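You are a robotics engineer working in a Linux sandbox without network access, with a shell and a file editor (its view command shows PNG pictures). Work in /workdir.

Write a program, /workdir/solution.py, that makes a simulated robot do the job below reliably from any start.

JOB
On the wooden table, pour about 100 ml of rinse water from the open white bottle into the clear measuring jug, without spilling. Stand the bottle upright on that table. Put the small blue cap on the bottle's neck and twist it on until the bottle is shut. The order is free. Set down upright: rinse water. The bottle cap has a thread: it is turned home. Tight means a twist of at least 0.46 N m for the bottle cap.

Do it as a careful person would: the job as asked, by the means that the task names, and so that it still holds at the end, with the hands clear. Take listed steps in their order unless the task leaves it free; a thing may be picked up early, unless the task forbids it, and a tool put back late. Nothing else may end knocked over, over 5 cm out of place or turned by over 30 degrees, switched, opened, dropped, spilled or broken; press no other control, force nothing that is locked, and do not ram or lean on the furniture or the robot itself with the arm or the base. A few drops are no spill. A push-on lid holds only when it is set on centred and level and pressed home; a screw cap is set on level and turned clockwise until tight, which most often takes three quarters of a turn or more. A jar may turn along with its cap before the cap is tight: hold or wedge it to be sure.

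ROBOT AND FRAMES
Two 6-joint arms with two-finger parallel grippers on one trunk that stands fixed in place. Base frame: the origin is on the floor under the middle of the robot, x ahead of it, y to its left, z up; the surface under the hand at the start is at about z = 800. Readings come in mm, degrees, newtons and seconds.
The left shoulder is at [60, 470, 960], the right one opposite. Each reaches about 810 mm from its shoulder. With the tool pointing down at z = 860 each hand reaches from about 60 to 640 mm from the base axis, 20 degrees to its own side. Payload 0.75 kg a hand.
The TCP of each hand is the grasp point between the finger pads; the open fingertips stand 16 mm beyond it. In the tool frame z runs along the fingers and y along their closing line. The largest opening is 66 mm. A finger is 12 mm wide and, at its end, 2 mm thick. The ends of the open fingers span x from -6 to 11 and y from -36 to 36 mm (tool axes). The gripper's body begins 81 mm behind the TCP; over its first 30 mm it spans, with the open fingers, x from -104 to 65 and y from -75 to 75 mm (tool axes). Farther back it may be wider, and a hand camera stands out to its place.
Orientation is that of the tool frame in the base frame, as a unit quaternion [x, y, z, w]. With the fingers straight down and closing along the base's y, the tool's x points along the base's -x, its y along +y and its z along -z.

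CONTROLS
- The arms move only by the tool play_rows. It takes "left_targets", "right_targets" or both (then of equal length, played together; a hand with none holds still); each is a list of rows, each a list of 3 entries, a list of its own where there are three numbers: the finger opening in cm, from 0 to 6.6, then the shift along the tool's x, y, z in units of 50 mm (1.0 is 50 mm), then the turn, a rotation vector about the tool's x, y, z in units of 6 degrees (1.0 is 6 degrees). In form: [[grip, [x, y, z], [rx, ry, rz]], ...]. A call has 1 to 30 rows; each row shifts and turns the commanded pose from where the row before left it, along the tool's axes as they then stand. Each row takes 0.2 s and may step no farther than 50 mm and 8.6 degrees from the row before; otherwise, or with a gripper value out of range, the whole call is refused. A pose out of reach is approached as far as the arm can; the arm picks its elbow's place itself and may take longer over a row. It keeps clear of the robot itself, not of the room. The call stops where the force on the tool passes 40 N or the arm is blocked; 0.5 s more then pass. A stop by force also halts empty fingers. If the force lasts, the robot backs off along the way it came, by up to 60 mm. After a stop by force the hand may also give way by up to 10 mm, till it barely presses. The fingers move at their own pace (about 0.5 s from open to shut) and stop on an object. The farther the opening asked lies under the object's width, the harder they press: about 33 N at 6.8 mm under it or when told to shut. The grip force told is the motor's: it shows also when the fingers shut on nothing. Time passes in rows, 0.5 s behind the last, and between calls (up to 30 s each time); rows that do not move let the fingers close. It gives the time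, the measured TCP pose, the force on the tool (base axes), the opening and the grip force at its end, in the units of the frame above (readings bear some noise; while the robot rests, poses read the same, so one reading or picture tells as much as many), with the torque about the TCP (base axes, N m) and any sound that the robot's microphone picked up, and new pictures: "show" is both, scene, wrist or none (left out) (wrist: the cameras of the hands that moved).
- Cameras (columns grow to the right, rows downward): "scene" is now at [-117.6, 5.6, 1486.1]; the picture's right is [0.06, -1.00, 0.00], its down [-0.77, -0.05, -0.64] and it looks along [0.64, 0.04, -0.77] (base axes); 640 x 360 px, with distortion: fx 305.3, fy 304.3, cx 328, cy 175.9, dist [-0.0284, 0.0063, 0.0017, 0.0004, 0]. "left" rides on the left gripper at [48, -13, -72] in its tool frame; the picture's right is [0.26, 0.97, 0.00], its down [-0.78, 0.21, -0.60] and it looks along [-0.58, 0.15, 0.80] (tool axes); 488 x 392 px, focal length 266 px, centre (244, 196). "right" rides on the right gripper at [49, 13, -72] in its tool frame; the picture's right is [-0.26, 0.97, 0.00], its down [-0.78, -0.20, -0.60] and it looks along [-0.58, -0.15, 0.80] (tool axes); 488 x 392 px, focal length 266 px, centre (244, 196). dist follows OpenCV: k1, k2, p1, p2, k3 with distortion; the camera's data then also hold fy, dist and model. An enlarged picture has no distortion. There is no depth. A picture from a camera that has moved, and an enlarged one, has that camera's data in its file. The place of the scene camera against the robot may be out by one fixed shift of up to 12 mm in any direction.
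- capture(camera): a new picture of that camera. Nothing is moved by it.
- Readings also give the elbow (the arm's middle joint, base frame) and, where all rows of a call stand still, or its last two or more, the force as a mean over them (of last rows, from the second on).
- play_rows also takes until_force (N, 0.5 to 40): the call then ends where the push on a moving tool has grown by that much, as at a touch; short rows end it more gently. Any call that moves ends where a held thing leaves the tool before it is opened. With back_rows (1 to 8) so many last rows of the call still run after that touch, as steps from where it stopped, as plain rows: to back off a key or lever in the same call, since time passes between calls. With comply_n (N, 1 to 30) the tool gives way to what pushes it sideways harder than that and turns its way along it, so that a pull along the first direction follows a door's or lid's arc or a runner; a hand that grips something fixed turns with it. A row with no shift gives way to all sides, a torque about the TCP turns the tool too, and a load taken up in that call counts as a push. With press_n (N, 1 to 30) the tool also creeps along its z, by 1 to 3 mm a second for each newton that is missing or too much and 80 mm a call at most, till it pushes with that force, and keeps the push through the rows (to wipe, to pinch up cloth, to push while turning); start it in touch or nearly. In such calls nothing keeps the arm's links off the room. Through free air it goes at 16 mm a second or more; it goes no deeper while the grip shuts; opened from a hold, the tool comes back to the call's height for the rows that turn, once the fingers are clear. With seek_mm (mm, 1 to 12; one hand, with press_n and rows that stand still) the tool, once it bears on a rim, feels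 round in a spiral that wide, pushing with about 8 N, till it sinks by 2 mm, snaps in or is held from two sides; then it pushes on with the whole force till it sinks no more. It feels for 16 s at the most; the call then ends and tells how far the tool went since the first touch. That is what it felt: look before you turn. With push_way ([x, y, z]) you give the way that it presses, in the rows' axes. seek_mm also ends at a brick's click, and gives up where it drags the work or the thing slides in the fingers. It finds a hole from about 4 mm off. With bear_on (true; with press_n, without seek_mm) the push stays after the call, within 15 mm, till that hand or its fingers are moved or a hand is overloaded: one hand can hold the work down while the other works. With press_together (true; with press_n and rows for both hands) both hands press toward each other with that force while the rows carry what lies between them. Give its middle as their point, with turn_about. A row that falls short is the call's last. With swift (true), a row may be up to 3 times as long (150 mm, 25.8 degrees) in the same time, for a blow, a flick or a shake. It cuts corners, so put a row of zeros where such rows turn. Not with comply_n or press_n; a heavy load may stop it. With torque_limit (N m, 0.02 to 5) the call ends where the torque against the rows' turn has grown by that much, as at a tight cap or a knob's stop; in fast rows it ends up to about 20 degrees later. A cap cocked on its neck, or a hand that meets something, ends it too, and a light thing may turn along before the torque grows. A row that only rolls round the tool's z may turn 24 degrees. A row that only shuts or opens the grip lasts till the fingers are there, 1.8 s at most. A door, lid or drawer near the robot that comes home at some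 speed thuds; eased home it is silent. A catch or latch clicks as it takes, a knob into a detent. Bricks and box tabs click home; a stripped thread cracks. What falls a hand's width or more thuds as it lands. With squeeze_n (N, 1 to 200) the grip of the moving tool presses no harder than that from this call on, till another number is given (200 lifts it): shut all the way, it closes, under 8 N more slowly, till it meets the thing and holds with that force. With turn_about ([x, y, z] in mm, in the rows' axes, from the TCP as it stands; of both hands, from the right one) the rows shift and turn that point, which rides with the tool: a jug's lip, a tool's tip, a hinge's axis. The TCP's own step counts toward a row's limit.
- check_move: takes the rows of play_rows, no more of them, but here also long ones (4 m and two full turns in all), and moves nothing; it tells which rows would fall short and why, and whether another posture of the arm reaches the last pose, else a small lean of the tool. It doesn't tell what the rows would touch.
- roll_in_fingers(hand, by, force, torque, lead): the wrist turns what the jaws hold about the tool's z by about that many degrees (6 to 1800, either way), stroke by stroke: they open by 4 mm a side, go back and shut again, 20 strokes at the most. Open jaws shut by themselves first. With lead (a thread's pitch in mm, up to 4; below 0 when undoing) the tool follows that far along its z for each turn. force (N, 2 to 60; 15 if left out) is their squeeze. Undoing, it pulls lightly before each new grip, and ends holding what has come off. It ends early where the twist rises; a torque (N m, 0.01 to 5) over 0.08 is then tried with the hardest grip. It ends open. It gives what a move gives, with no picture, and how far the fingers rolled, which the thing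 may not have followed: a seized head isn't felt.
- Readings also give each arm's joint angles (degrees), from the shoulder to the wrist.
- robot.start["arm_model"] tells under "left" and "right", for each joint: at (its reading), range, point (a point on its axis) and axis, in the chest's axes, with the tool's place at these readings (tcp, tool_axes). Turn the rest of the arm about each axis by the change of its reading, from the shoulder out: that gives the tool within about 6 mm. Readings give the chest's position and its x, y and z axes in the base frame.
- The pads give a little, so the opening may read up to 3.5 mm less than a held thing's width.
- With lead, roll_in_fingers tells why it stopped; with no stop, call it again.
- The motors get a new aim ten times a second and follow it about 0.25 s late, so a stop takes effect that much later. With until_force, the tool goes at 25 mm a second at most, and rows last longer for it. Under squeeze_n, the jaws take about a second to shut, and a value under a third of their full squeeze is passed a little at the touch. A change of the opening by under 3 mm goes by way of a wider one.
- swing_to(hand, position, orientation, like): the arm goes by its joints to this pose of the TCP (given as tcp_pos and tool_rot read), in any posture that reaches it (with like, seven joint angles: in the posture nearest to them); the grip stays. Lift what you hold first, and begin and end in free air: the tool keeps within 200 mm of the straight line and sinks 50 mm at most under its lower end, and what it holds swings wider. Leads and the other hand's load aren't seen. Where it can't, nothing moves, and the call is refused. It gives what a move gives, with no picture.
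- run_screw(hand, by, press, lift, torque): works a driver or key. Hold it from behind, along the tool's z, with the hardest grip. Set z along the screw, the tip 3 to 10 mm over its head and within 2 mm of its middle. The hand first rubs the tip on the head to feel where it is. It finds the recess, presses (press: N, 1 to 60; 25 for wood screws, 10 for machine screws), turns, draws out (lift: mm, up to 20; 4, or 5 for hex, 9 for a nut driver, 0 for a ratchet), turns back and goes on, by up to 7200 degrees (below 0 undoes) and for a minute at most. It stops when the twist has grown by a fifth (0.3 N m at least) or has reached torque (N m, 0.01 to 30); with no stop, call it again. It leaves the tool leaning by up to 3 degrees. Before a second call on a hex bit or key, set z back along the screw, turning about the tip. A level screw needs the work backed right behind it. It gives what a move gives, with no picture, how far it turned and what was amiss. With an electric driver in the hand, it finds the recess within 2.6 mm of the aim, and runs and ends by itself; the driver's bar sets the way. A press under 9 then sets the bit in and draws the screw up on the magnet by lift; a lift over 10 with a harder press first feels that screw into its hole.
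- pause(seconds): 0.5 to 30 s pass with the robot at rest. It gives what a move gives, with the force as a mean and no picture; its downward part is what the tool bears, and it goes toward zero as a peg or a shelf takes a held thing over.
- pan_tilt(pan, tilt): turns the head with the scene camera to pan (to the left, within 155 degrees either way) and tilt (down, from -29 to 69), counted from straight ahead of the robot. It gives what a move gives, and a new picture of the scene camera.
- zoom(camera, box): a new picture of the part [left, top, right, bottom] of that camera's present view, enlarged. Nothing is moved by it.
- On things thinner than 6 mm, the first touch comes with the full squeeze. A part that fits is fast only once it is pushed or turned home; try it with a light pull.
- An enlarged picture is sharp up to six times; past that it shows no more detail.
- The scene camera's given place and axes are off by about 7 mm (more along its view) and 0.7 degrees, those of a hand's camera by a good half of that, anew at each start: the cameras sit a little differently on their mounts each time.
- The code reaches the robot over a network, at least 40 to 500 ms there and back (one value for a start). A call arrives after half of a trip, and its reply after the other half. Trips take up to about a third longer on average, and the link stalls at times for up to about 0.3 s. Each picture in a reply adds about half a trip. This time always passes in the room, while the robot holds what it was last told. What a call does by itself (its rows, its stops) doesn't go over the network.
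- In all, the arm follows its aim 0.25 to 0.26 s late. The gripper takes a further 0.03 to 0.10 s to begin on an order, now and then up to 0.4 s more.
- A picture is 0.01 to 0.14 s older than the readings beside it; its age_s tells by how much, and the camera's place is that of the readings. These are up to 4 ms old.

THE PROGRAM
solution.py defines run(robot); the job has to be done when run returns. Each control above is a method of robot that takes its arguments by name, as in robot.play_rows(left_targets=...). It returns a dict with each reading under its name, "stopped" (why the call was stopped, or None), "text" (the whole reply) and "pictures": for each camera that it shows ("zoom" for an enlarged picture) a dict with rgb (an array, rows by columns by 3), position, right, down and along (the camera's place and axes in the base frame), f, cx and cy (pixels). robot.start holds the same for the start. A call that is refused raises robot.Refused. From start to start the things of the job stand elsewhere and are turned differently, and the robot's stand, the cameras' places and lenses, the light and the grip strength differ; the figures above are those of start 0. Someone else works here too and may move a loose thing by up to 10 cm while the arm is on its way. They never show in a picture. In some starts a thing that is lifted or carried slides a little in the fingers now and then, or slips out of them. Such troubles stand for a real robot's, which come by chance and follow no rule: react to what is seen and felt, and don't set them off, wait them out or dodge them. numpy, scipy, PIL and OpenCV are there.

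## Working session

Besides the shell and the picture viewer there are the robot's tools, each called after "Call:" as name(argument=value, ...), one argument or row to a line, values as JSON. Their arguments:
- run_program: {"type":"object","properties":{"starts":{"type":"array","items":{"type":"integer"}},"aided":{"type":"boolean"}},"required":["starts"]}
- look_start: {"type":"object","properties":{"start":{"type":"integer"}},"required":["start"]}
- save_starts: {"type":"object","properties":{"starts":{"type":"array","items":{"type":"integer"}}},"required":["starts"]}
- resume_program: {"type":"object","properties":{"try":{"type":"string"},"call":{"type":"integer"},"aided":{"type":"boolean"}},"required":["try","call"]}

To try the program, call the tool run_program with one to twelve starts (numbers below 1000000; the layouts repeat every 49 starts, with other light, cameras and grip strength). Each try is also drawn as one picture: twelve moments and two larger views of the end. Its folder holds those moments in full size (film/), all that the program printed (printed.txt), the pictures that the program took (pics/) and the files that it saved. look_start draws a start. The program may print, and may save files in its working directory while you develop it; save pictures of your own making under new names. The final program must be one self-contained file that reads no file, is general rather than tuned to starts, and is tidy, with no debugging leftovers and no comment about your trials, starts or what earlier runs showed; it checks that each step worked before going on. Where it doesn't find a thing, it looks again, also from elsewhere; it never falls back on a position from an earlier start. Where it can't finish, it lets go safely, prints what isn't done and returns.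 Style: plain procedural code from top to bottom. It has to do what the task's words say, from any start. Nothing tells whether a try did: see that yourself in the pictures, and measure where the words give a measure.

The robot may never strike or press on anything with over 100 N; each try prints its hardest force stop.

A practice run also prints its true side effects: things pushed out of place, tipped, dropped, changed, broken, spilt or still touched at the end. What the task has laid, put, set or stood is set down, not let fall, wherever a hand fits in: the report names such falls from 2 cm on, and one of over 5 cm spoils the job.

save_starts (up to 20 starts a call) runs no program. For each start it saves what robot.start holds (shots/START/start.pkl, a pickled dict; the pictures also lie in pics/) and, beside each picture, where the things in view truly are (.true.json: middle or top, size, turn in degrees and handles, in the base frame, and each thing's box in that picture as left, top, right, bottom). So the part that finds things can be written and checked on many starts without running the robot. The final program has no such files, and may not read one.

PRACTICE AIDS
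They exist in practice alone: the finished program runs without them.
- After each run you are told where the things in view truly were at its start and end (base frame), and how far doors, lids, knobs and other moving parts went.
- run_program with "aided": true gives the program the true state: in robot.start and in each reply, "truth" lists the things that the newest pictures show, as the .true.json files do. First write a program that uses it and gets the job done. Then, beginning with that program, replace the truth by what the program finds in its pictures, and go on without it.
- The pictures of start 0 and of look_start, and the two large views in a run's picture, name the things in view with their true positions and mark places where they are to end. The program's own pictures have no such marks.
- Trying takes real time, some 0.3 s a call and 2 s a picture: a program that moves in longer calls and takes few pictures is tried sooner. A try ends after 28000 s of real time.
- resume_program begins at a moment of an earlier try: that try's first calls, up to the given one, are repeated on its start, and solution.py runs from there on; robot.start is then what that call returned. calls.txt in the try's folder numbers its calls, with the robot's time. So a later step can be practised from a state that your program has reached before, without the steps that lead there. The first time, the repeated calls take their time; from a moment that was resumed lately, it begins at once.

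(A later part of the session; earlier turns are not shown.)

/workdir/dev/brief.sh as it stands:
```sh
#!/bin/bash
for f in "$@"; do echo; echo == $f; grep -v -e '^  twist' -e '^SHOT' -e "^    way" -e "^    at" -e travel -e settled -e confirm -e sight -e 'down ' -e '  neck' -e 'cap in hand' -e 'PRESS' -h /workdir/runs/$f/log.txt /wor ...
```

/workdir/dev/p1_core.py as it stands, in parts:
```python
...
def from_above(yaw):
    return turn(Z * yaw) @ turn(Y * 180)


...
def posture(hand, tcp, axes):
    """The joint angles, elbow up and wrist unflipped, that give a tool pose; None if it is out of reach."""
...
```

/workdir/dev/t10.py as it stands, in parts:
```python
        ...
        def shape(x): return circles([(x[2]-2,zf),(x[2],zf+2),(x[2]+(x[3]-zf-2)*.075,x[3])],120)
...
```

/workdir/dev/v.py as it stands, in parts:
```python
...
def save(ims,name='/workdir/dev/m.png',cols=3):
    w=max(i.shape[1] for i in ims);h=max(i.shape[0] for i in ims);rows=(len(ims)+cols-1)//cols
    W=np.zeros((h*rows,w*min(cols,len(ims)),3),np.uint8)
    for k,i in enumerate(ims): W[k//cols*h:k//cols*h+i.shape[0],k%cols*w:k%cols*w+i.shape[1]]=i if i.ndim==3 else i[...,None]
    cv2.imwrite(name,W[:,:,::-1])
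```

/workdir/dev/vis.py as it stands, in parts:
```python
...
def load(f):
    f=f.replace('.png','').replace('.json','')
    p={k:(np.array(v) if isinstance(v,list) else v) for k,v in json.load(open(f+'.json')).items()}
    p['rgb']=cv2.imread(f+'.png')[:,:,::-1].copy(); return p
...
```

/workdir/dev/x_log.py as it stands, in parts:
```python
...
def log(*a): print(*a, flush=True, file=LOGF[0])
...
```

```bash
cd /workdir; dev/brief.sh 062_start91 | cut -c1-250; dev/brief.sh 062_start93 | cut -c1-250 | tail -12
```

```text
== 062_start91

calibrated 0.14 [ 0.11 -0.25 -0.22 6. -10.58 20.47] [-0.15 0.12 -0.28 0.84 -1.47 -1.15] [ 0.03 -0.04 0.04 -0.59 -1.04 -0.41]
CHECKPOINT calibrated call 57 clock 149.5 cpu 24 wall 168
move 0.0 (ease=0.65, hand='left', grip=(ease=1.0, place=([652.62, 171.28, 800. ]), yaw=-56.75), end=(ease=0.66, place=([534.34, 80. , 800. ]), yaw=-59.42))
gripped left 29.9 32.5 182.4 [2.4|29.9] c0 [2.7|29.9] c0 [2.8|29.9] c1 [2.9|29.9] c2 [2.9|29.9]
pour plan (ease=0.65, hand='right', grip=(ease=0.68, place=([536.15, 75.74, 800. ]), yaw=68.89), end=(place=([ 451.94, -141.42, 800. ]), yaw=54.25, sense=-1, watcher='left', , ease=0.94)) 218.7
gripped right 29.8 32.8 248.6 [0.3|29.8] c0d [0.9|29.7] c1 [2.5|30.0] c1 [2.5|30.0] c2 [2.5|30.0] c3 [2.5|30.0] [2.5|30.0] SW SW [2.9|30.0]
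 tilted 81.5 81.36 [-29.7 20.6 241. ] 30.0 29.9 287.4 L=50.7 L=49.6 [7.9|28.8]
 draw back 1.0 0.91 SW SW [11.4|28.4]
pour plan (ease=0.94, hand='right', grip=(ease=1.0, place=([ 458.52, -133.45, 800. ]), yaw=0.18), end=(place=([570.26, -74.96, 800. ]), yaw=4.27, sense=-1, watcher='left', , ease=0.95)) 329.2
gripped right 30.3 32.8 352.4 [-0.6|30.3] c0 [-0.4|30.3] c0 [-0.4|30.3] c1 [-0.3|30.3] c2 [-0.3|30.3] [-0.1|30.3] SW SW [8.9|28.7]
 draw back 1.0 -0.36 SW SW [9.2|28.6]
pour plan (ease=0.91, hand='right', grip=(ease=0.94, place=([577.80, -73.98, 800. ]), yaw=-2.59), end=(place=([570.43, -75.24, 800. ]), yaw=4.24, sense=-1, watcher='left', , ease=0.95)) 421.9
gripped right 31.0 33.1 451.8 [-2.8|31.0] c0 [-2.7|31.0]
DROPPED 457.7
STOPPED right stopped in row 1 (right hand): the held thing left the tool; the commanded pose is now the 458.7 [-1.9, -3.9, 1.0] [ 52.2 42.8 74.7 -108.6 60.5 -55.8]
pour plan (ease=0.91, hand='right', grip=(ease=0.93, place=([578.25, -73.54, 800. ]), yaw=-2.58), end=(place=([570.52, -75.30, 800. ]), yaw=4.23, sense=-1, watcher='left', , ease=0.95)) 472.8
gripped right 30.1 33.5 504.6 [1.0|30.1] c0 [1.2|30.1]
STOPPED right stopped in row 3 (right hand): the held thing left the tool; the commanded pose is now the 510.7 [-2.9, -3.8, 1.2] [ 52.1 42.4 74.3 -108.2 60.1 -56.4]
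DROPPED 510.7
pour plan (ease=0.91, hand='right', grip=(ease=0.93, place=([580.22, -75.76 , 800. ]), yaw=-2.84), end=(place=([570.47, -75.28, 800. ]), yaw=4.23, sense=-1, watcher='left', , ease=0.95)) 525.8
gripped right 29.9 33.0 556.2 [1.6|29.9] c0 [1.6|29.9] c0 [1.6|29.9] c1 [1.6|29.9] [1.7|29.9] SW SW [1.9|29.9]
 tilted 82.6 83.06 [ -4.4 35.5 243.3] 29.9 29.9 601.8 L=84.3 L=85.0 [2.0|29.9]
 tilted 83.64 83.65 [ -4.8 33. 245.7] 29.9 29.9 618.4 L=98.0 L=97.8
 draw back 1.0 -0.36 SW SW
stand (ease=0.78, hand='right', grip=(ease=1.0, place=([570.47, -75.28, 800. ]), yaw=4.23), end=(ease=0.83, place=([374.34, 120. , 800. ]), yaw=41.95)) c0 [2.3|29.9] c1 [2.3|29.9] c2 [11.0|28.4]
CHECKPOINT poured call 351 clock 669.4 cpu 67 wall 1122
move 0.0 (ease=0.99, hand='left', grip=(ease=1.0, place=([442.07 , 58.94, 800. ]), yaw=-107.09), end=(ease=1.0, place=([374.34, 120. , 800. ]), yaw=-108.07))
gripped left 30.0 33.5 703.2 [2.0|30.0] c0 [2.0|30.0] c0 [2.0|30.0] c1 [1.9|30.0]
cap plan (ease=1, hold=(ease=0.91, place=([373.16, 116.52, 800. ]), yaw=31.90), grip=(ease=0.84, hand='left', yaw=118.00, lean=0)) 733.1
holding right 53.9 8.4 0.0
holding right 53.2 6.6 0.3 767.8
cap gripped 36.2 803.3
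STOPPED left stopped in row 10 (left hand): the held thing left the tool; the commanded pose is now the 809.2 [-12.5, 8.3, -0.2] [ 32.2 32.6 62.9 -0.8 85.2 150.8]
DROPPED 809.2
STOPPED right stopped in row 2 (right hand): the held thing left the tool; the commanded pose is now the 823.4 [-1.7, -3.0, 0.2] [ 73.7 46.2 80.4 -125.2 56.4 -41.4]
cap plan (ease=1, hold=(ease=0.91, place=([373.55, 116.14, 800. ]), yaw=91.85), grip=(ease=0.61, hand='left', yaw=126.97, lean=0)) 839.2
holding right 53.1 6.2 -0.5
holding right 53.1 5.9 -0.1 879.8
cap gripped 0.0 924.8
cap plan (ease=1, hold=(ease=0.88, place=([375.32, 118.54, 800. ]), yaw=91.81), grip=(ease=0.94, hand='left', yaw=138.81, lean=0)) 953.0
holding right 51.5 8.4 1.1
holding right 50.8 5.0 2.4 983.7
cap gripped 35.9 1007.5
seated? (([-0.8, 0.9, 1.8]), ([0.9, 0.4])) 1037.2
 lift 5 0.1 0.0 0.2 [2.5, -3.8, -1.8] [-1.6, -2.2, 9.2]
 lift 10 4.7 0.0 0.2 [-3.5, 4.1, -9.4] [-0.9, -1.7, 9.4]
 lift 15 9.5 0.0 0.2 [-2.9, 5.9, -9.2] [-1.5, -2.2, 10.0]
seated? (([-0.1, 0.4, 1.5]), ([1. , 0.7])) 1072.0
 lift 5 4.4 0.0 0.1 [-6.2, 4.2, -8.3] [-0.6, -1.8, 8.8]
 lift 10 10.3 0.0 0.1 [0.1, 0.4, -8.3] [-0.9, -0.8, 8.8]
 lift 15 14.4 0.0 0.1 [3.0, -1.4, -6.8] [0.4, -0.9, 8.8]
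seated? (([ 0.1, -1.1, 1.7]), ([0.5, 1.1])) 1102.5
 lift 5 4.4 0.0 0.1 [0.6, 0.3, -1.6] [-0.3, -0.9, 9.6]
 lift 10 10.0 0.0 0.1 [-5.6, 5.0, -8.7] [-0.6, -0.6, 9.0]
 lift 15 14.9 0.0 0.1 [-2.3, 2.2, -8.7] [-0.4, -0.8, 8.8]
seated? (([-0.1, 0.6, 2.3]), ([1.2, 0.6])) 1122.2
 lift 5 2.9 0.0 0.1 [1.8, -0.5, -4.9] [0.0, -0.9, 8.3]
 lift 10 8.4 0.0 0.1 [-0.2, 0.1, -8.0] [1.1, 0.8, 9.1]
 lift 15 15.4 0.0 0.1 [-1.4, 0.6, -9.1] [-0.4, 0.2, 9.2]
cap plan (ease=1, hold=(ease=0.86, place=([376.59, 121.41, 800. ]), yaw=31.83), grip=(ease=0.94, hand='left', yaw=138.77, lean=0)) 1171.2
holding right 53.5 7.1 1.7
holding right 52.0 7.3 3.6 1213.0
cap gripped 35.6 1230.7
seated? (([-0.2, -0.4, 1.5]), ([0.9, 0.9])) 1257.4
 lift 5 0.8 0.0 0.3 [-8.3, 9.3, -8.8] [-2.3, -2.5, 10.4]
 lift 10 6.6 0.0 0.3 [-6.8, 5.9, -8.3] [-1.2, -2.2, 9.8]
 lift 15 11.6 0.0 0.3 [-1.0, 2.6, -10.3] [-1.6, -2.3, 9.9]
seated? (([-0.1, -0.6, 1.4]), ([1. , 0.6])) 1284.2
 lift 5 4.0 0.0 0.2 [-4.5, 3.9, -9.2] [-0.9, -0.8, 10.0]
 lift 10 8.1 0.0 0.2 [4.5, -4.7, -5.3] [-1.3, -2.0, 10.8]
 lift 15 14.4 0.0 0.2 [-0.8, 0.1, -9.7] [-0.4, -2.1, 10.0]
seated? (([-0.2, 0.2, 1.6]), ([1.1, 0.9])) 1310.5
 lift 5 -0.3 0.0 0.1 [1.4, -2.3, -5.0] [0.1, -0.3, 8.9]
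 lift 10 7.0 0.0 0.2 [0.7, 0.1, -9.2] [-0.7, 0.2, 10.0]
 lift 15 11.2 0.0 0.2 [-8.3, 8.5, -8.2] [-0.3, -0.6, 8.6]
seated? (([-0.2, -0.6, 1.7]), ([1.6, 1.2])) 1334.3
 lift 5 5.1 0.0 -0.2 [-9.1, 10.4, -6.9] [0.8, -0.3, 10.5]
 lift 10 11.3 0.0 -0.2 [-11.7, 10.6, -8.0] [-0.6, 0.1, 9.2]
 lift 15 17.0 0.0 -0.2 [-9.9, 10.5, -8.7] [-0.1, 0.3, 9.7]
cap plan (ease=1, hold=(ease=0.83, place=([378.20, 123.94, 800. ]), yaw=31.81), grip=(ease=0.94, hand='left', yaw=138.75, lean=0)) 1385.0
holding right 52.3 8.8 1.2
holding right 52.2 6.8 2.1 1425.8
cap gripped 36.0 1449.9
seated? (([-1.1, 1. , 1.8]), ([0.9, 0.4])) 1477.5
 lift 5 0.3 0.0 0.1 [-6.7, 7.0, -7.6] [-0.1, -3.3, 8.5]
 lift 10 5.1 0.0 0.1 [0.2, 0.1, -9.0] [-0.3, -1.5, 8.7]
 lift 15 12.1 0.0 0.1 [0.1, 2.2, -8.4] [-0.5, -2.2, 9.0]
seated? (([-0.4, 0. , 1.6]), ([0.8, 0.6])) 1505.3
 lift 5 0.5 0.0 0.1 [-5.5, 4.7, -7.8] [0.3, -1.4, 7.2]
 lift 10 6.7 0.0 0.1 [-1.6, 0.1, -9.2] [0.0, -0.6, 8.3]
 lift 15 14.9 0.0 0.1 [0.1, -1.1, -9.1] [0.3, -0.5, 8.6]
seated? (([0.4, 0.4, 2.6]), ([0.8, 0.3])) 1525.9
 lift 5 0.5 0.0 0.1 [-4.8, 3.7, -8.1] [-0.4, -0.9, 8.3]
 lift 10 4.6 0.0 0.1 [-2.4, 1.6, -9.0] [1.5, -0.9, 8.3]
 lift 15 11.0 0.0 0.1 [-3.4, 2.4, -9.3] [0.3, -0.6, 9.5]
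seated? (([ 1.6, -2.4, 1.8]), ([0.3, 0.2])) 1550.9
 lift 5 2.6 0.0 0.1 [-4.2, 3.4, -8.5] [-0.1, -1.2, 8.3]
 lift 10 8.2 0.0 0.1 [-0.8, 0.4, -9.3] [-0.4, 0.7, 8.7]
 lift 15 14.1 0.0 0.1 [-6.8, 7.4, -8.0] [-0.2, -0.2, 8.4]
cap plan (ease=1, hold=(ease=0.81, place=([379.04, 126.89, 800. ]), yaw=41.87), grip=(ease=0.94, hand='left', yaw=138.65, lean=0)) 1602.3
holding right 54.0 9.1 -0.3
holding right 54.0 9.1 -0.1 1631.8
cap gripped 35.7 1652.1
seated? (([ 0.3, -1.1, 2.5]), ([1.1, 0.1])) 1682.9
 lift 5 1.2 0.0 0.3 [0.5, 1.0, -8.8] [-2.6, -3.3, 7.7]
 lift 10 12.7 0.0 0.3 [-0.1, 0.0, -6.7] [-0.8, -2.9, 8.8]
 lift 15 18.9 0.0 0.3 [-14.3, 15.1, -8.9] [-2.4, -2.7, 8.0]
seated? (([-1.5, 0.1, 1.8]), ([1.2, 0.6])) 1703.6
 lift 5 0.2 0.0 0.2 [2.8, -1.9, -7.4] [-2.1, -1.1, 8.4]
 lift 10 10.7 0.0 0.2 [3.2, -2.8, -5.7] [-1.7, -1.8, 8.7]
 lift 15 16.3 0.0 0.2 [-12.3, 14.9, -8.1] [-1.4, -1.0, 8.2]
seated? (([-1.6, 0.4, 1.6]), ([1.3, 0.6])) 1727.4
 lift 5 0.7 0.0 0.2 [-2.0, 3.5, -8.5] [-0.7, -1.1, 7.8]
 lift 10 6.2 0.0 0.2 [-0.5, -0.1, -8.6] [-1.8, -1.0, 7.6]
 lift 15 11.4 0.0 0.2 [-3.1, 3.1, -8.5] [-1.5, -0.2, 7.9]
seated? (([-1. , -0. , 1.4]), ([1.6, 0.4])) 1757.2
 lift 5 6.0 0.0 0.2 [-11.3, 13.4, -8.0] [-1.3, -0.3, 8.6]
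 lift 10 7.6 0.0 0.2 [-8.6, 9.9, -7.6] [-0.2, -0.3, 8.0]
 lift 15 10.0 0.0 0.2 [-8.8, 9.6, -8.7] [-0.9, -0.3, 8.4]
 lift 5 0.4 0.0 0.0 [-2.8, 3.4, -6.5] [-0.3, 0.3, 8.1]
cap plan (ease=1, hold=(ease=0.80, place=([381.60, 129.14, 800. ]), yaw=41.77), grip=(ease=0.94, hand='left', yaw=138.58, lean=0)) 1809.1
holding right 52.4 10.0 -0.0
holding right 52.3 9.5 -0.1 1838.3
cap gripped 35.6 1857.2
seated? (([-0.9, -0.1, 2. ]), ([1.3, 0.7])) 1891.7
 lift 5 3.8 0.0 0.1 [-7.7, 8.1, -8.1] [-0.2, -2.5, 8.5]
 lift 10 8.9 0.0 0.1 [-3.7, 2.3, -8.6] [-1.1, -1.7, 9.2]
 lift 15 14.6 0.0 0.1 [-0.5, 1.5, -8.1] [-1.3, -2.2, 9.4]
seated? (([-0.2, -0.6, 1.3]), ([1.6, 0.5])) 1913.8
 lift 5 0.1 0.3 0.1 [3.6, -2.7, -0.7] [-3.8, -7.8, 9.6]
 lift 10 6.5 0.3 0.1 [-3.7, 5.3, -9.0] [-2.7, -6.4, 9.2]
 lift 15 10.5 0.3 0.1 [1.3, -0.9, -8.8] [-2.3, -5.9, 8.6]
seated? (([0.6, 0.6, 1.9]), ([1.7, 0.7])) 1934.0
 lift 5 3.7 0.0 -0.0 [-2.7, 2.6, -7.3] [-1.9, -2.7, 8.6]
 lift 10 7.4 0.0 -0.0 [-1.4, -0.2, -8.7] [0.1, -2.5, 9.8]
 lift 15 13.6 0.0 -0.0 [-2.1, 1.2, -9.2] [-1.0, -2.3, 8.4]
seated? (([ 0.2, -0.8, 1.8]), ([1.4, 0.6])) 1962.2
 lift 5 0.3 0.0 0.1 [-2.3, 2.5, -7.0] [-0.1, -1.1, 8.3]
 lift 10 6.4 0.0 0.1 [1.6, -1.4, -5.3] [-0.8, -1.9, 8.0]
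 lift 15 10.3 0.0 0.1 [0.2, -0.2, -9.2] [1.3, -0.2, 7.9]
 lift 5 3.4 0.0 0.0 [2.9, -2.5, -7.0] [0.3, -1.1, 9.3]
STOPPED left stopped in row 14 (left hand): the held thing left the tool; the commanded pose is now the 1978.4 [7.4, -1.3, -4.0] [ 11.7 22.7 97.6 -0.5 62.5 151.2]
DROPPED 1978.4
STOPPED right stopped in row 2 (right hand): the held thing left the tool; the commanded pose is now the 1979.9 [-0.6, -2.7, 0.5] [ 69.6 47. 79.3 -139.6 48.4 -31.4]
cap plan (ease=1, hold=(ease=0.79, place=([383.12, 131.88, 800. ]), yaw=81.77), grip=(ease=0.94, hand='left', yaw=135.25, lean=0)) 2010.5
holding right 53.2 6.7 0.7
holding right 53.1 5.7 1.3 2047.4
cap gripped 35.8 2064.7
seated? (([ 0.7, -0.5, 1.1]), ([0.9, 0.5])) 2100.0
 lift 5 0.3 0.0 -0.1 [0.6, -0.6, -6.5] [-1.7, -1.6, 8.0]
 lift 10 5.2 0.0 -0.2 [1.0, 1.0, -9.1] [-1.1, -2.1, 9.6]
 lift 15 13.7 0.0 -0.2 [-0.8, 1.4, -9.2] [-1.8, -1.7, 9.3]
seated? (([-1.1, 0.7, 1.2]), ([1.2, 1.1])) 2129.7
 lift 5 3.0 0.0 0.2 [-6.2, 6.9, -7.5] [-1.1, -1.9, 9.1]
 lift 10 9.4 0.0 0.2 [-3.4, 3.4, -9.4] [-2.3, -2.0, 8.6]
 lift 15 15.6 0.0 0.2 [0.3, -2.3, -7.5] [-1.2, -1.8, 7.9]
seated? (([-1.6, -1. , 1.1]), ([1.4, 1.1])) 2147.5
 lift 5 3.3 0.0 0.1 [-7.5, 8.6, -8.4] [-0.9, -2.0, 9.1]
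 lift 10 6.6 0.0 0.1 [-0.7, 1.0, -2.2] [-1.5, -0.3, 8.9]
 lift 15 13.3 0.0 0.1 [-12.6, 13.7, -8.5] [-1.7, -1.3, 8.0]
seated? (([-1.1, -0.5, 1.4]), ([1.4, 0.9])) 2175.1
 lift 5 1.4 -0.1 0.1 [-4.4, 2.6, -8.7] [0.0, -0.9, 8.5]
 lift 10 7.9 -0.1 0.1 [4.4, -2.9, -5.8] [-0.2, -1.1, 8.3]
 lift 15 16.4 -0.1 0.1 [-14.6, 15.7, -9.2] [-0.5, -0.5, 7.6]
STOPPED left stopped in row 10 (left hand): the held thing left the tool; the commanded pose is now the 2188.2 [9.4, -2.7, -4.4] [ 14.8 10.9 102.3 -0.4 69.6 151.4]
DROPPED 2188.2
STOPPED right stopped in row 2 (right hand): the held thing left the tool; the commanded pose is now the 2189.6 [2.8, 4.9, 0.9] [ 53.8 47.7 78.4 141.3 48.1 31.3]
cap plan (ease=1, hold=(ease=0.78, place=([386.26, 134.92, 800. ]), yaw=41.66), grip=(ease=0.94, hand='left', yaw=129.57, lean=0)) 2216.9
holding right 54.6 10.3 -0.5
holding right 54.2 9.3 -0.4 2250.8
cap gripped 36.1 2278.3
seated? (([-1.4, -0.4, -9.7]), ([0.3, 1.2])) 2304.4
CHECKPOINT seated call 1381 clock 2304.4 cpu 193 wall 2913
twisted 0.84 267.0
final 0.68 [-0.7 -0.2 -1. ] [ 1.5 -4.6]
Done: about 98 ml are poured, the bottle stands upright and its cap is tight.
cpu 194 wall 2982 calls 1420
stand (ease=0.82, hand='right', grip=(ease=1.0, place=([312.57, -28.92, 800. ]), yaw=32.14), end=(ease=0.82, place=([273.74, 40. , 800. ]), yaw=27.26)) c0 [4.6|29.6] c1 [4.6|29.6]
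CHECKPOINT poured call 134 clock 238.7 cpu 33 wall 535
cap plan (ease=0.82, hold=(ease=1.0, place=([279.04 , 42.77, 800. ]), yaw=6.86), grip=(ease=1.0, hand='left', yaw=111.38, lean=0)) 246.9
holding right 49.9 9.2 -0.4
holding right 49.9 8.9 -0.4 272.2
cap gripped 35.8 288.5
seated? (([-0.5, -0.3, -7.8]), ([-1.3, 0. ])) 316.3
CHECKPOINT seated call 193 clock 316.3 cpu 38 wall 652
twisted 0.76 287.0
final 0.64 [-0.9 0. -0.5] [-0. -3.8]
Done: about 101 ml are poured, the bottle stands upright and its cap is tight.
cpu 39 wall 740 calls 236
```

View /workdir/runs/062_start93/film.png

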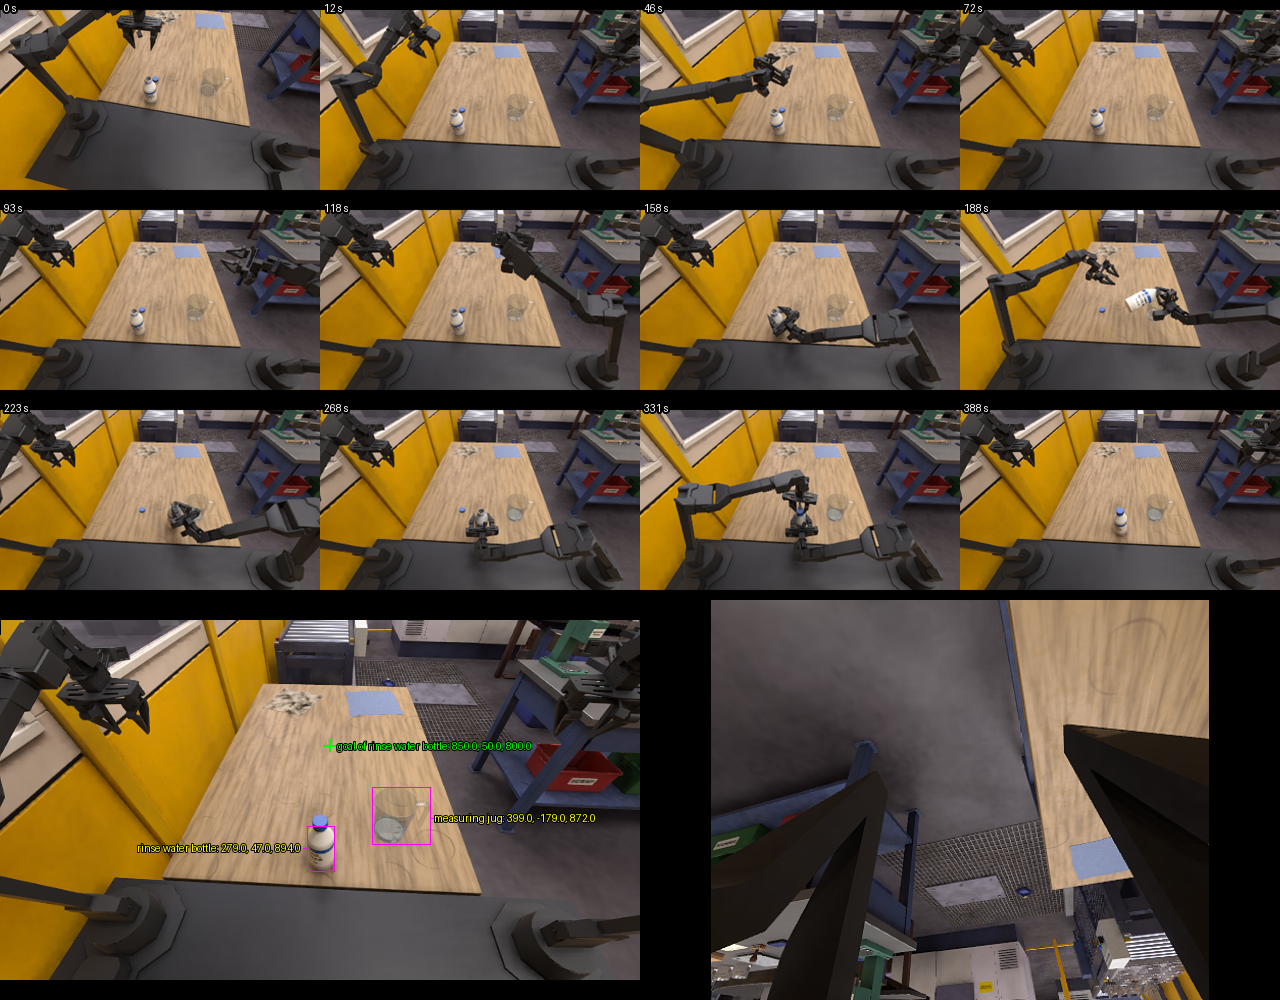

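```bash
cd /workdir; grep -n -e "cap gripped" -e DROPPED -e "confirm cap" -e "sight cap" -e SOUND -e "cap in hand" runs/062_start91/log.txt | awk -F: '$1>0' | sed -n '/cap gripped 36.2 803/,/cap gripped 35.9 1007/p' | cut -c1-170; echo ...; grep -n -B8 -A14 "DROPPED 1978" runs/062_start91/log.txt | cut -c1-170;  grep -n -B8 -A14 "DROPPED 2188" runs/062_start91/log.txt | cut -c1-170
cat > dev/t67.py <<'EOF'
from v import *
raw=pickle.load(open('/workdir/runs/062_start91/log.pkl','rb'))
sel=[]
for i,k in enumerate(raw):
    if k[0]=='sight' and k[1]=='cap': sel.append((i,'sight',k[3],k[-1]))
    if k[0]=='confirm' and k[1]=='cap': sel.append((i,'conf '+k[2],k[3],k[-1]))
    if k[0]=='cap': sel.append((i,'held',k[2],k[-1]))
first=[j for j,s in enumerate(sel) if s[1]=='held'][0]
ims=[]
for s in sel[first-3:first+17]:
    im=cv2.imdecode(s[2]['jpg'],-1); im=cv2.resize(im,(int(im.shape[1]*250/im.shape[0]),250)); w=im.shape[1]; im=np.ascontiguousarray(im[:,w//2-150:w//2+150])
    cv2.putText(im,'%d %s %.2f'%(s[0],s[1],s[3]),(5,20),0,.6,(255,255,0),2); ims.append(im)
save(ims,cols=5)
EOF
cd dev; python3 t67.py
```

```text
402:cap gripped 36.2 803.3
403:  cap in hand 0.87 [-0.3 -0.7 22.1] lean [ 0.7 -0.1] pivot [ 0.2 -0.5] 36.1 805.4
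405:DROPPED 809.2
411:  confirm cap scene 0.0 [527.1 178.  800. ]
412:  confirm cap left 0.0 [527.1 178.  800. ]
413:  confirm cap scene 0.98 [580.9 248.6 800. ]
417:  confirm cap scene 0.99 [581.  248.6 800. ]
428:  confirm cap scene 0.99 [581.  248.6 800. ]
433:  sight cap left 0.94 [582.2 246.4 802.1] [ 1.2 -2.2  0.3]
435:  sight cap left 0.96 [582.4 246.6 802.2] [0.2 0.2 0.1]
437:cap gripped 0.0 924.8
442:  confirm cap scene 0.0 [581.  248.6 800. ]
443:  confirm cap left 0.0 [581.  248.6 800. ]
444:  confirm cap scene 1.0 [474.9 388.  800. ]
448:  confirm cap scene 0.98 [474.9 388.  800. ]
459:  confirm cap scene 0.99 [475. 388. 800.]
463:  sight cap left 0.93 [477.4 385.4 802.9] [ 2.4 -2.6  1.1]
465:  sight cap left 0.91 [477.2 385.8 802.7] [-0.2  0.4 -0.1]
467:cap gripped 35.9 1007.5
...
882-  cap in hand 0.64 [-0.8 -0.5 26.1] lean [1.4 0.6] pivot [-0.5 -3.2] 35.6 1962.2
883-seated? (array([ 0.2, -0.8,  1.8]), array([1.4, 0.6])) 1962.2
884-  lift 5 0.3 0.0 0.1 [-2.3, 2.5, -7.0] [-0.1, -1.1, 8.3]
885-  lift 10 6.4 0.0 0.1 [1.6, -1.4, -5.3] [-0.8, -1.9, 8.0]
886-  lift 15 10.3 0.0 0.1 [0.2, -0.2, -9.2] [1.3, -0.2, 7.9]
887-  lift 5 3.4 0.0 0.0 [2.9, -2.5, -7.0] [0.3, -1.1, 9.3]
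888-  travel left [ 12.  -2.  95.  -0.  88. 150.] [10]
889-STOPPED left stopped in row 14 (left hand): the held thing left the tool; the commanded pose is now the 1978.4 [7.4, -1.3, -4.0] [ 11.7  22.7  97.6  -0.5  62.5 151.2]
890:DROPPED 1978.4
891-STOPPED right stopped in row 2 (right hand): the held thing left the tool; the commanded pose is now the 1979.9 [-0.6, -2.7, 0.5] [  69.6   47.    79.3 -139.6   48.4 
892-  travel right [  0. -12.  80.   0. 100.   0.] [10]
893-  travel left [  0. -12.  80.   0. 100.   0.] [10]
894-  confirm bottle scene 0.97 [383.1 131.9 800. ]
895-  confirm jug scene 0.8 [ 582.2 -235.1  800. ]
896-  confirm cap scene 0.24 [472.3 370.5 800. ]
897-  confirm cap left 0.0 [478.8 383.5 800. ]
898-  confirm cap scene 0.99 [462.5 364.1 800. ]
899-cap plan namespace(ease=1, hold=namespace(ease=0.7967657618179402, place=array([383.12530466, 131.88486129, 800.        ]), yaw=81.77062018817733), grip=namespace(eas
900-  travel right [ 52.  24.  82. 116.  34.  60.] [10]
901-  confirm jug scene 0.75 [ 587.5 -236.7  800. ]
902-  confirm cap scene 1.0 [462.5 364.1 800. ]
903-  sight bottle right 0.98 [384.2 130.2 990. ] [ 1.1 -1.7 -0. ]
904-  settled right 0 [ 1.9  1.4  0.3  0.1 -0.  -0.3] [ 0.08  0.42 -0.94  0.06 -0.22  0.11]
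975-  neck 1.0 [388.1 132.4 988.3] cap-neck [ 1.1 -1.1  5.5]
976-  cap in hand 0.71 [-0.  -0.4 23.5] lean [1.4 0.9] pivot [-0.7 -3. ] 35.8 2175.1
977-seated? (array([-1.1, -0.5,  1.4]), array([1.4, 0.9])) 2175.1
978-  lift 5 1.4 -0.1 0.1 [-4.4, 2.6, -8.7] [0.0, -0.9, 8.5]
979-  lift 10 7.9 -0.1 0.1 [4.4, -2.9, -5.8] [-0.2, -1.1, 8.3]
980-  lift 15 16.4 -0.1 0.1 [-14.6, 15.7, -9.2] [-0.5, -0.5, 7.6]
981-  travel left [ 15.  -4.  97.  -0.  87. 150.] [10]
982-STOPPED left stopped in row 10 (left hand): the held thing left the tool; the commanded pose is now the 2188.2 [9.4, -2.7, -4.4] [ 14.8  10.9 102.3  -0.4  69.6 151.4]
983:DROPPED 2188.2
984-STOPPED right stopped in row 2 (right hand): the held thing left the tool; the commanded pose is now the 2189.6 [2.8, 4.9, 0.9] [ 53.8  47.7  78.4 141.3  48.1  31.3]
985-  travel right [  0. -12.  80.   0. 100.   0.] [10]
986-  travel left [  0. -12.  80.   0. 100.   0.] [10]
987-  confirm bottle scene 0.97 [386.3 134.9 800. ]
988-  confirm jug scene 0.83 [ 582.2 -235.   800. ]
989-  confirm cap scene 0.0 [464.9 361.9 800. ]
990-  confirm cap left 0.0 [464.9 361.9 800. ]
991-  confirm cap scene 0.98 [403.2 342.2 800. ]
992-cap plan namespace(ease=1, hold=namespace(ease=0.7852657569811078, place=array([386.26067899, 134.92704009, 800.        ]), yaw=41.66028881006311), grip=namespace(eas
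993-  travel right [  72.   25.   81. -115.   34.  -60.] [10]
994-  confirm jug scene 0.8 [ 582.2 -234.9  800. ]
995-  confirm cap scene 0.97 [403.2 342.2 800. ]
996-  sight bottle right 1.0 [386.3 133.4 990.3] [ 0.1 -1.5 -0.1]
997-  settled right 2 [0.2 0.2 0.7 0.2 0.1 0. ] [-0.15 -0.76 -0.22  0.49 -0.38 -0.1 ]
```

View /workdir/dev/m.png

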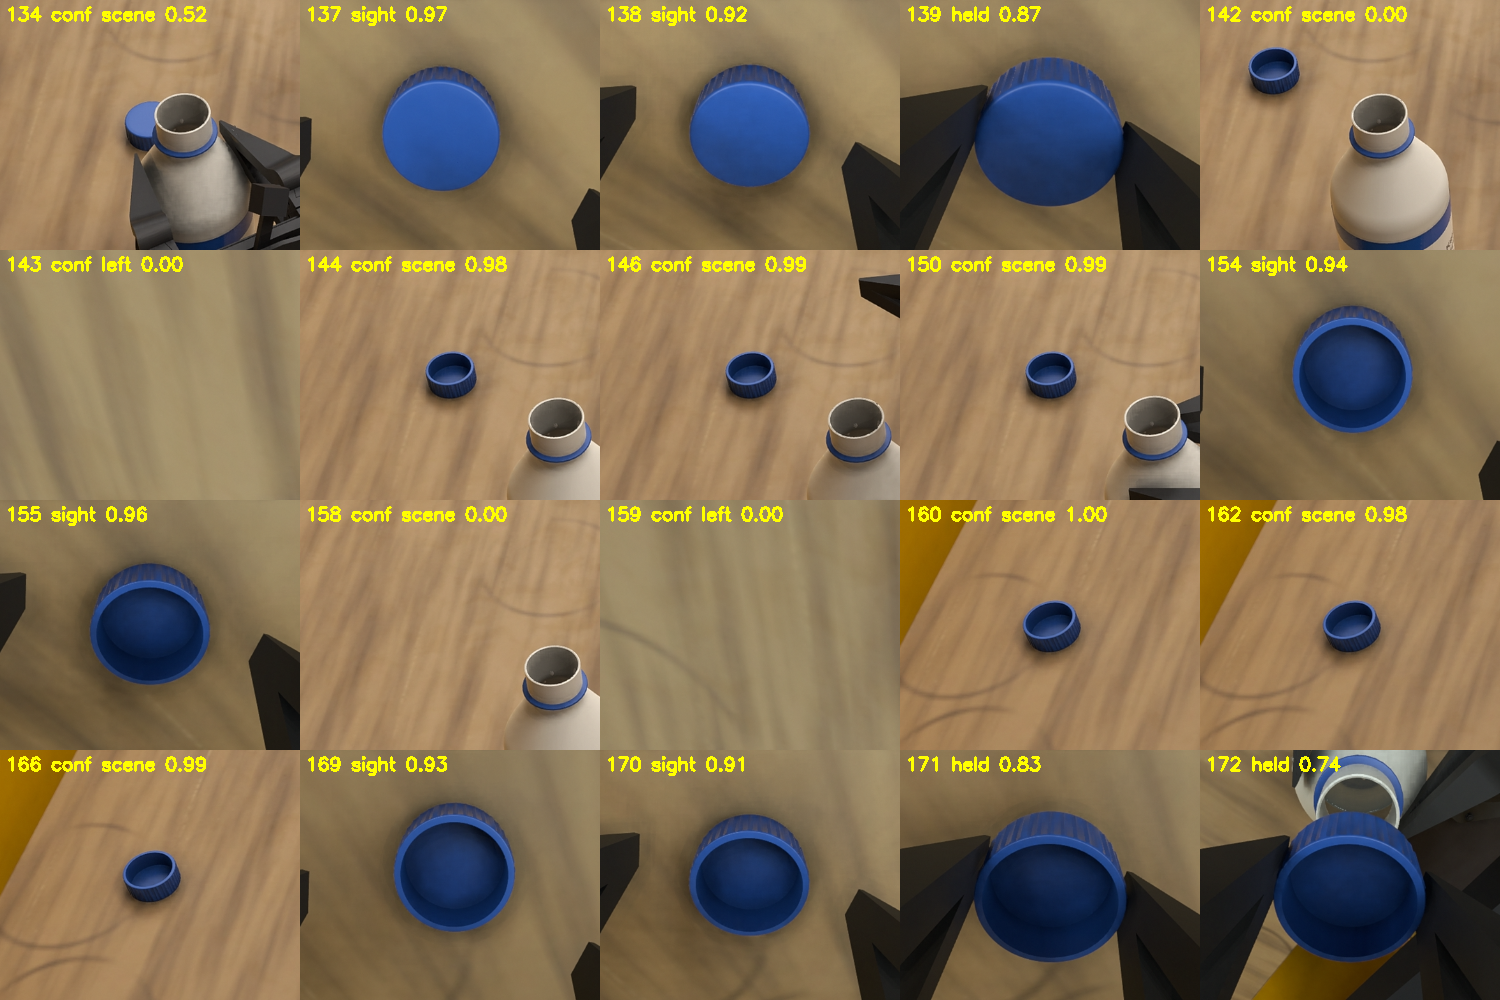

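```bash
cd /workdir; sed -n 428,440p runs/062_start91/log.txt | cut -c1-200; sed -n 396,405p runs/062_start91/log.txt | cut -c1-200
python3 - <<'EOF'
import glob,re,numpy as np
first=[]
for f in sorted(glob.glob('/workdir/runs/0[4-6]*/log.txt')):
    if any(x in f for x in ('057_','058_')): continue
    T=open(f).read()
    slides=[float(x) for x in re.findall(r'slide (-?[\d.]+)',T)]
    trouble=('DROPPED' in T) or (len(slides)>1 and np.diff(slides).max()>3.8)
    for part in T.split('cap gripped')[1:]:
        zs=[]
        for l in part.split('\n'):
            if l.startswith('  cap in hand'):
                x=[float(a) for a in re.findall(r'-?\d+\.\d*',l)]; zs.append(x[3])
            if l.startswith('seated') or l.startswith('cap plan'): break
            if l.startswith('DROPPED'): zs.append(99); break
        if zs:
            first.append(zs[0])
            if max(zs)-zs[0]>2 or zs[0]>20.5: print(f.split('/')[-2],'trouble' if trouble else '-',zs)
print(len(first),np.percentile(first,[0,5,25,50,75,95,100]))
EOF
```

```text
  confirm cap scene 0.99 [581.  248.6 800. ]
  confirm jug scene 0.6 [ 587.4 -236.7  800. ]
  confirm jug scene 0.61 [ 587.4 -236.7  800. ]
  confirm bottle scene 0.8 [375.1 118.5 800. ]
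  settled left 4 [-1.7  2.7 -5.5  0.4  0.4  0.2] [ 0.11 -3.5   2.   -0.38 -1.45  0.09]
  sight cap left 0.94 [582.2 246.4 802.1] [ 1.2 -2.2  0.3]
  settled left 4 [-4.9  2.1 -5.5  0.4  0.7 -0. ] [ 0.27 -3.5   2.   -0.37 -1.36  0.39]
  sight cap left 0.96 [582.4 246.6 802.2] [0.2 0.2 0.1]
  settled left 7 [-5.4  2.8 -8.6  0.4  0.8 -0. ] [ 0.18 -3.4   2.   -0.3  -1.35  0.15]
cap gripped 0.0 924.8
  travel left [  0. -12.  80.   0. 100.   0.] [10]
  travel right [  0. -12.  80.   0. 100.   0.] [10]
  confirm bottle scene 0.96 [375.3 118.5 800. ]
  confirm bottle scene 0.59 [373.8 115.7 800. ]
  settled left 1 [-0.   1.   1.8 -0.  -0.3  0.1] [-0.13 -1.51  0.73 -0.71 -0.28  0.16]
  sight cap left 0.97 [527.1 177.8 801.3] [ 1.4  2.9 -0.6]
  settled left 4 [-0.4 -1.1  0.2 -0.2 -0.1 -0.3] [-0.05 -1.12  0.48 -0.69 -0.19  0.18]
  sight cap left 0.92 [527.1 178.  801.8] [-0.   0.2  0.5]
  settled left 7 [ 0.3  0.8  0.1  0.3 -0.1  0.1] [-0.03 -1.6   0.27 -0.98 -0.28  0.43]
cap gripped 36.2 803.3
  cap in hand 0.87 [-0.3 -0.7 22.1] lean [ 0.7 -0.1] pivot [ 0.2 -0.5] 36.1 805.4
STOPPED left stopped in row 10 (left hand): the held thing left the tool; the commanded pose is now the 809.2 [-12.5, 8.3, -0.2] [ 32.2  32.6  62.9  -0.8  85.2 150.8]
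DROPPED 809.2
047_start21 trouble [20.6, 23.2, 23.2, 23.3, 23.3, 23.1]
055_start30 trouble [18.4, 99]
056_start49 trouble [20.0, 25.0]
056_start57 trouble [19.9, 23.9]
056_start59 - [20.8, 19.9, 20.3, 20.6, 20.5, 20.3]
059_start62 - [20.9, 20.1, 20.7, 20.8, 20.8, 20.4]
059_start71 - [21.8, 21.2, 21.2, 21.4, 21.5, 21.2]
060_start84 trouble [19.1, 18.5, 22.0, 21.9, 21.9, 21.1]
061_start56 - [20.7, 20.0, 20.1, 20.4, 20.3, 20.4]
061_start84 - [21.5, 21.0, 21.3, 21.5, 21.5, 21.0]
061_start84 - [19.4, 22.1, 22.3, 22.4, 22.4, 21.9]
062_start91 trouble [22.1, 99]
062_start91 trouble [19.1, 23.1, 22.9, 23.4, 23.4, 23.0]
062_start91 trouble [19.4, 21.2, 21.1, 21.5, 21.6, 21.2]
062_start97 - [23.3]
104 [16.9   17.415 18.6   19.1   19.6   20.785 23.3  ]
```

```bash
cd /workdir/dev; sed -n 414,433p ../runs/062_start91/log.txt | cut -c1-330; python3 - <<'EOF'
from v import *
for z in (865,831,819):
    print(posture('left',np.array([582,246.,z]),from_above(127)).round(1))
EOF
cd ..; python3 - <<'EOF'
import glob,re,numpy as np
for f in sorted(glob.glob('/workdir/runs/0[4-6]*/log.txt')):
    L=open(f).read().split('\n')
    for i,l in enumerate(L):
        if l.startswith('cap gripped') and L[i-1].startswith('  settled'):
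            x=[float(a) for a in re.findall(r'-?\d+\.\d*',L[i-1])]
            s=[a for a in L[i-4:i] if 'sight cap' in a][-1]; p=[float(a) for a in re.findall(r'-?\d+\.\d*',s)][1:3]
            r=np.hypot(p[0]-60,p[1]-470)
            if np.linalg.norm(x[:3])>1.5 or r>540: print(f.split('/')[-2],round(r),L[i-1][10:],l)
EOF
```

```text
cap plan namespace(ease=1, hold=namespace(ease=0.9114905628001282, place=array([373.55522523, 116.14624076, 800.        ]), yaw=91.85572779601479), grip=namespace(ease=0.6138923947634751, hand='left', yaw=126.97711601917617, lean=0)) 839.2
  travel right [ 47.  26.  80. 105.  47.  69.] [10]
  confirm jug scene 0.84 [ 582.3 -235.1  800. ]
  confirm cap scene 0.99 [581.  248.6 800. ]
  sight bottle right 0.96 [374.8 114.  989.3] [ 1.2 -2.2 -0.6]
  settled right 2 [ 0.5  0.9 -1.2 -0.1 -0.1 -0.1] [-0.14 -0.66 -0.16 -0.3  -0.23  0.14]
  sight bottle right 0.93 [374.4 114.3 990.2] [-0.3  0.3  0.9]
  settled right 4 [-0.4 -0.9 -0.3  0.1  0.1 -0.1] [ 0.07 -0.76  0.05  0.02 -0.37 -0.18]
  sight bottle right 1.0 [374.5 113.2 990.1] [ 0.1 -1.1 -0.1]
  settled right 4 [-0.  -0.   1.8 -0.  -0.2 -0. ] [-0.2  -0.72 -0.25 -0.75 -0.21  0.2 ]
  settled right 3 [-1.  -0.5 -0.2 -0.2  0.4  0.2] [-0.02 -0.3   0.04 -0.05 -0.27  0.38]
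holding right 53.1 6.2 -0.5
holding right 53.1 5.9 -0.1 879.8
  travel left [ 23.  27.  53.  -0. 100. 150.] [10]
  confirm cap scene 0.99 [581.  248.6 800. ]
  confirm jug scene 0.6 [ 587.4 -236.7  800. ]
  confirm jug scene 0.61 [ 587.4 -236.7  800. ]
  confirm bottle scene 0.8 [375.1 118.5 800. ]
  settled left 4 [-1.7  2.7 -5.5  0.4  0.4  0.2] [ 0.11 -3.5   2.   -0.38 -1.45  0.09]
  sight cap left 0.94 [582.2 246.4 802.1] [ 1.2 -2.2  0.3]
[ 23.2  50.8  46.5  -0.   82.7 150.2]
[ 23.2  52.6  49.6  -0.   77.8 150.2]
[ 23.2  53.5  50.4  -0.   76.2 150.2]
046_start11 551 left 7 [-1.5  0.7  0.2  0.3  0.5  0.1] [-0.05 -1.09  0.28 -0.36  0.12  0.27] cap gripped 36.3 335.9
046_start20 588 left 1 [ 0.9  0.7 -0.1  0.1 -0.   0.1] [ 0.06 -0.86  0.72 -0.85 -0.78  0.52] cap gripped 36.7 168.7
046_start20 550 left 1 [-0.4  0.3  0.   0.   0.1  0.4] [ 0.07 -0.75  0.23 -0.64 -0.    0.56] cap gripped 36.6 449.1
046_start6 540 left 1 [-0.5  0.3  0.1  0.   0.   0.1] [ 0.17 -0.77  0.96 -0.51 -0.42  0.34] cap gripped 36.1 328.3
046_start8 544 left 1 [-0.2  0.1 -0.3  0.1  0.1  0.1] [ 0.11 -0.69  0.31 -0.45 -0.15  0.23] cap gripped 36.3 322.3
047_start21 465 left 7 [ 0.2  1.3 -1.7  0.2  0.2  0.3] [-0.89  1.15 -0.12 -1.41 -0.43  1.36] cap gripped 36.3 643.3
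047_start22 567 left 3 [ 0.   0.2  0.4 -0.  -0.  -0.1] [-0.17 -0.79  0.08 -0.29  0.16 -0.12] cap gripped 36.5 323.4
047_start26 502 left 7 [ 1.3 -0.9  0.6 -0.1 -0.1 -0.1] [ 0.11 -0.62  0.22 -0.75 -0.85  0.39] cap gripped 35.6 372.3
047_start29 585 left 1 [-0.7  0.  -0.2  0.1  0.2  0.2] [-0.15 -0.39 -0.49 -0.63  0.61 -0.05] cap gripped 36.6 319.5
047_start33 550 left 1 [ 0.6 -0.5  0.8 -0.1 -0.1  0.1] [ 0.13 -0.83  0.56 -0.49 -0.3   0.53] cap gripped 36.3 347.5
054_start48 594 left 2 [-0.  -0.6  0.5  0.1 -0.  -0.3] [ 0.26 -1.04  0.83 -0.8  -0.76  0.52] cap gripped 36.5 180.5
055_start30 568 left 1 [ 0.6  0.  -0.2 -0.1 -0.1 -0. ] [ 0.42 -1.2   0.93 -0.77 -0.89  0.57] cap gripped 36.4 496.9
055_start42 550 left 7 [-0.5  0.5 -1.9 -0.   0.1  0.3] [ 0.03 -0.97  0.4  -0.26 -0.27  0.27] cap gripped 36.2 451.2
055_start45 552 left 1 [ 1.1  0.  -0.4 -0.1 -0.2 -0.2] [ 0.09 -1.2   0.09 -0.62 -0.12  0.22] cap gripped 36.2 526.2
055_start48 595 left 1 [ 0.3 -0.4 -0.7 -0.2 -0.3  0.1] [ 0.04 -1.11  0.58 -0.59 -0.88  0.58] cap gripped 36.6 177.8
055_start48 551 left 4 [ 0.   0.3 -0.  -0.   0.3  0.1] [-0.04 -0.9   0.65 -0.47 -0.37  0.39] cap gripped 36.0 441.6
056_start56 565 left 1 [-0.4  0.7 -0.4  0.1  0.1 -0. ] [ 0.23 -1.01  0.93 -0.51 -0.18  0.25] cap gripped 36.1 340.7
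056_start57 543 left 6 [-0.2 -0.4 -0.4 -0.2  0.  -0.1] [ 0.04 -1.71  0.54  0.41 -0.36 -0.04] cap gripped 35.9 430.9
056_start57 543 left 5 [ 0.8  0.5  0.2 -0.1 -0.5 -0.2] [ 0.1  -1.76  0.87  0.34 -0.83 -0.05] cap gripped 35.5 531.5
056_start60 551 left 1 [-0.1 -0.  -0.6 -0.1 -0.1  0.1] [ 0.19 -0.52 -0.03 -0.43 -0.03  0.58] cap gripped 36.2 367.0
058_start30 567 left 3 [-0.2  0.6 -0.8 -0.1  0.2  0.2] [ 0.03 -0.7   0.15 -0.3  -0.12  0.28] cap gripped 36.3 251.0
058_start48 592 left 2 [-0.7 -0.4 -0.8 -0.  -0.1 -0.1] [ 0.27 -0.81  0.54 -0.76 -0.42  0.51] cap gripped 36.8 183.8
058_start56 563 left 5 [ 0.1 -0.1 -0.5  0.1  0.  -0.2] [-0.02 -1.15  0.46 -0.39 -0.71  0.13] cap gripped 36.0 229.9
058_start67 583 left 1 [ 0.1  0.3 -0.8  0.1 -0.  -0. ] [ 0.03 -0.71  0.09 -1.05 -0.15  0.39] cap gripped 36.6 212.9
058_start67 554 left 2 [-0.5 -0.5  0.5 -0.1 -0.   0.2] [-0.03 -0.9   0.65 -0.9  -0.31  0.52] cap gripped 35.9 271.4
058_start69 586 left 4 [ 0.1  0.5  0.   0.1 -0.1  0. ] [ 0.1  -1.32  0.5  -0.88 -0.42  0.47] cap gripped 36.7 183.2
058_start69 555 left 3 [ 0.  -0.  -0.7 -0.1 -0.2 -0. ] [ 0.18 -1.07  0.52 -0.6  -0.51  0.35] cap gripped 36.2 333.9
058_start78 584 left 5 [ 0.  -0.3 -0.2  0.2  0.2  0.2] [ 0.08 -1.76  0.94 -0.43 -0.2  -0.29] cap gripped 36.3 335.3
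059_start68 546 left 1 [-0.2 -0.1 -0.4 -0.1 -0.   0.1] [ 0.08 -0.27 -0.48 -0.53  0.5   0.39] cap gripped 35.8 440.6
059_start71 565 left 3 [ 0.2 -0.1 -0.8 -0.   0.1  0.1] [ 0.27 -1.03  0.16 -0.52  0.04  0.33] cap gripped 36.7 348.1
060_start79 567 left 1 [0.5 0.5 0.1 0.4 0.2 0.1] [-0.02 -0.81  0.17 -0.56  0.34  0.3 ] cap gripped 36.4 568.4
060_start82 552 left 5 [-0.4 -0.3  0.1 -0.3 -0.2 -0.2] [ 0.27 -1.4   0.06  0.41 -0.14  0.1 ] cap gripped 36.0 540.2
061_start56 565 left 6 [ 0.   0.6 -0.6  0.   0.1  0.1] [ 0.01 -1.95  0.82 -0.49 -0.61  0.21] cap gripped 36.4 240.4
062_start91 551 left 7 [ 0.3  0.8  0.1  0.3 -0.1  0.1] [-0.03 -1.6   0.27 -0.98 -0.28  0.43] cap gripped 36.2 803.3
062_start91 568 left 7 [-5.4  2.8 -8.6  0.4  0.8 -0. ] [ 0.18 -3.4   2.   -0.3  -1.35  0.15] cap gripped 0.0 924.8
062_start94 548 left 6 [ 0.1 -0.4 -0.1  0.1 -0.1 -0.1] [ 0.03 -1.58  0.42 -0.55 -0.16  0.27] cap gripped 36.0 387.4
062_start97 594 left 5 [-0.4  0.6  0.4  0.2  0.1 -0. ] [-0.02 -1.28 -0.02 -0.76 -0.25  0.12] cap gripped 36.5 148.9
```

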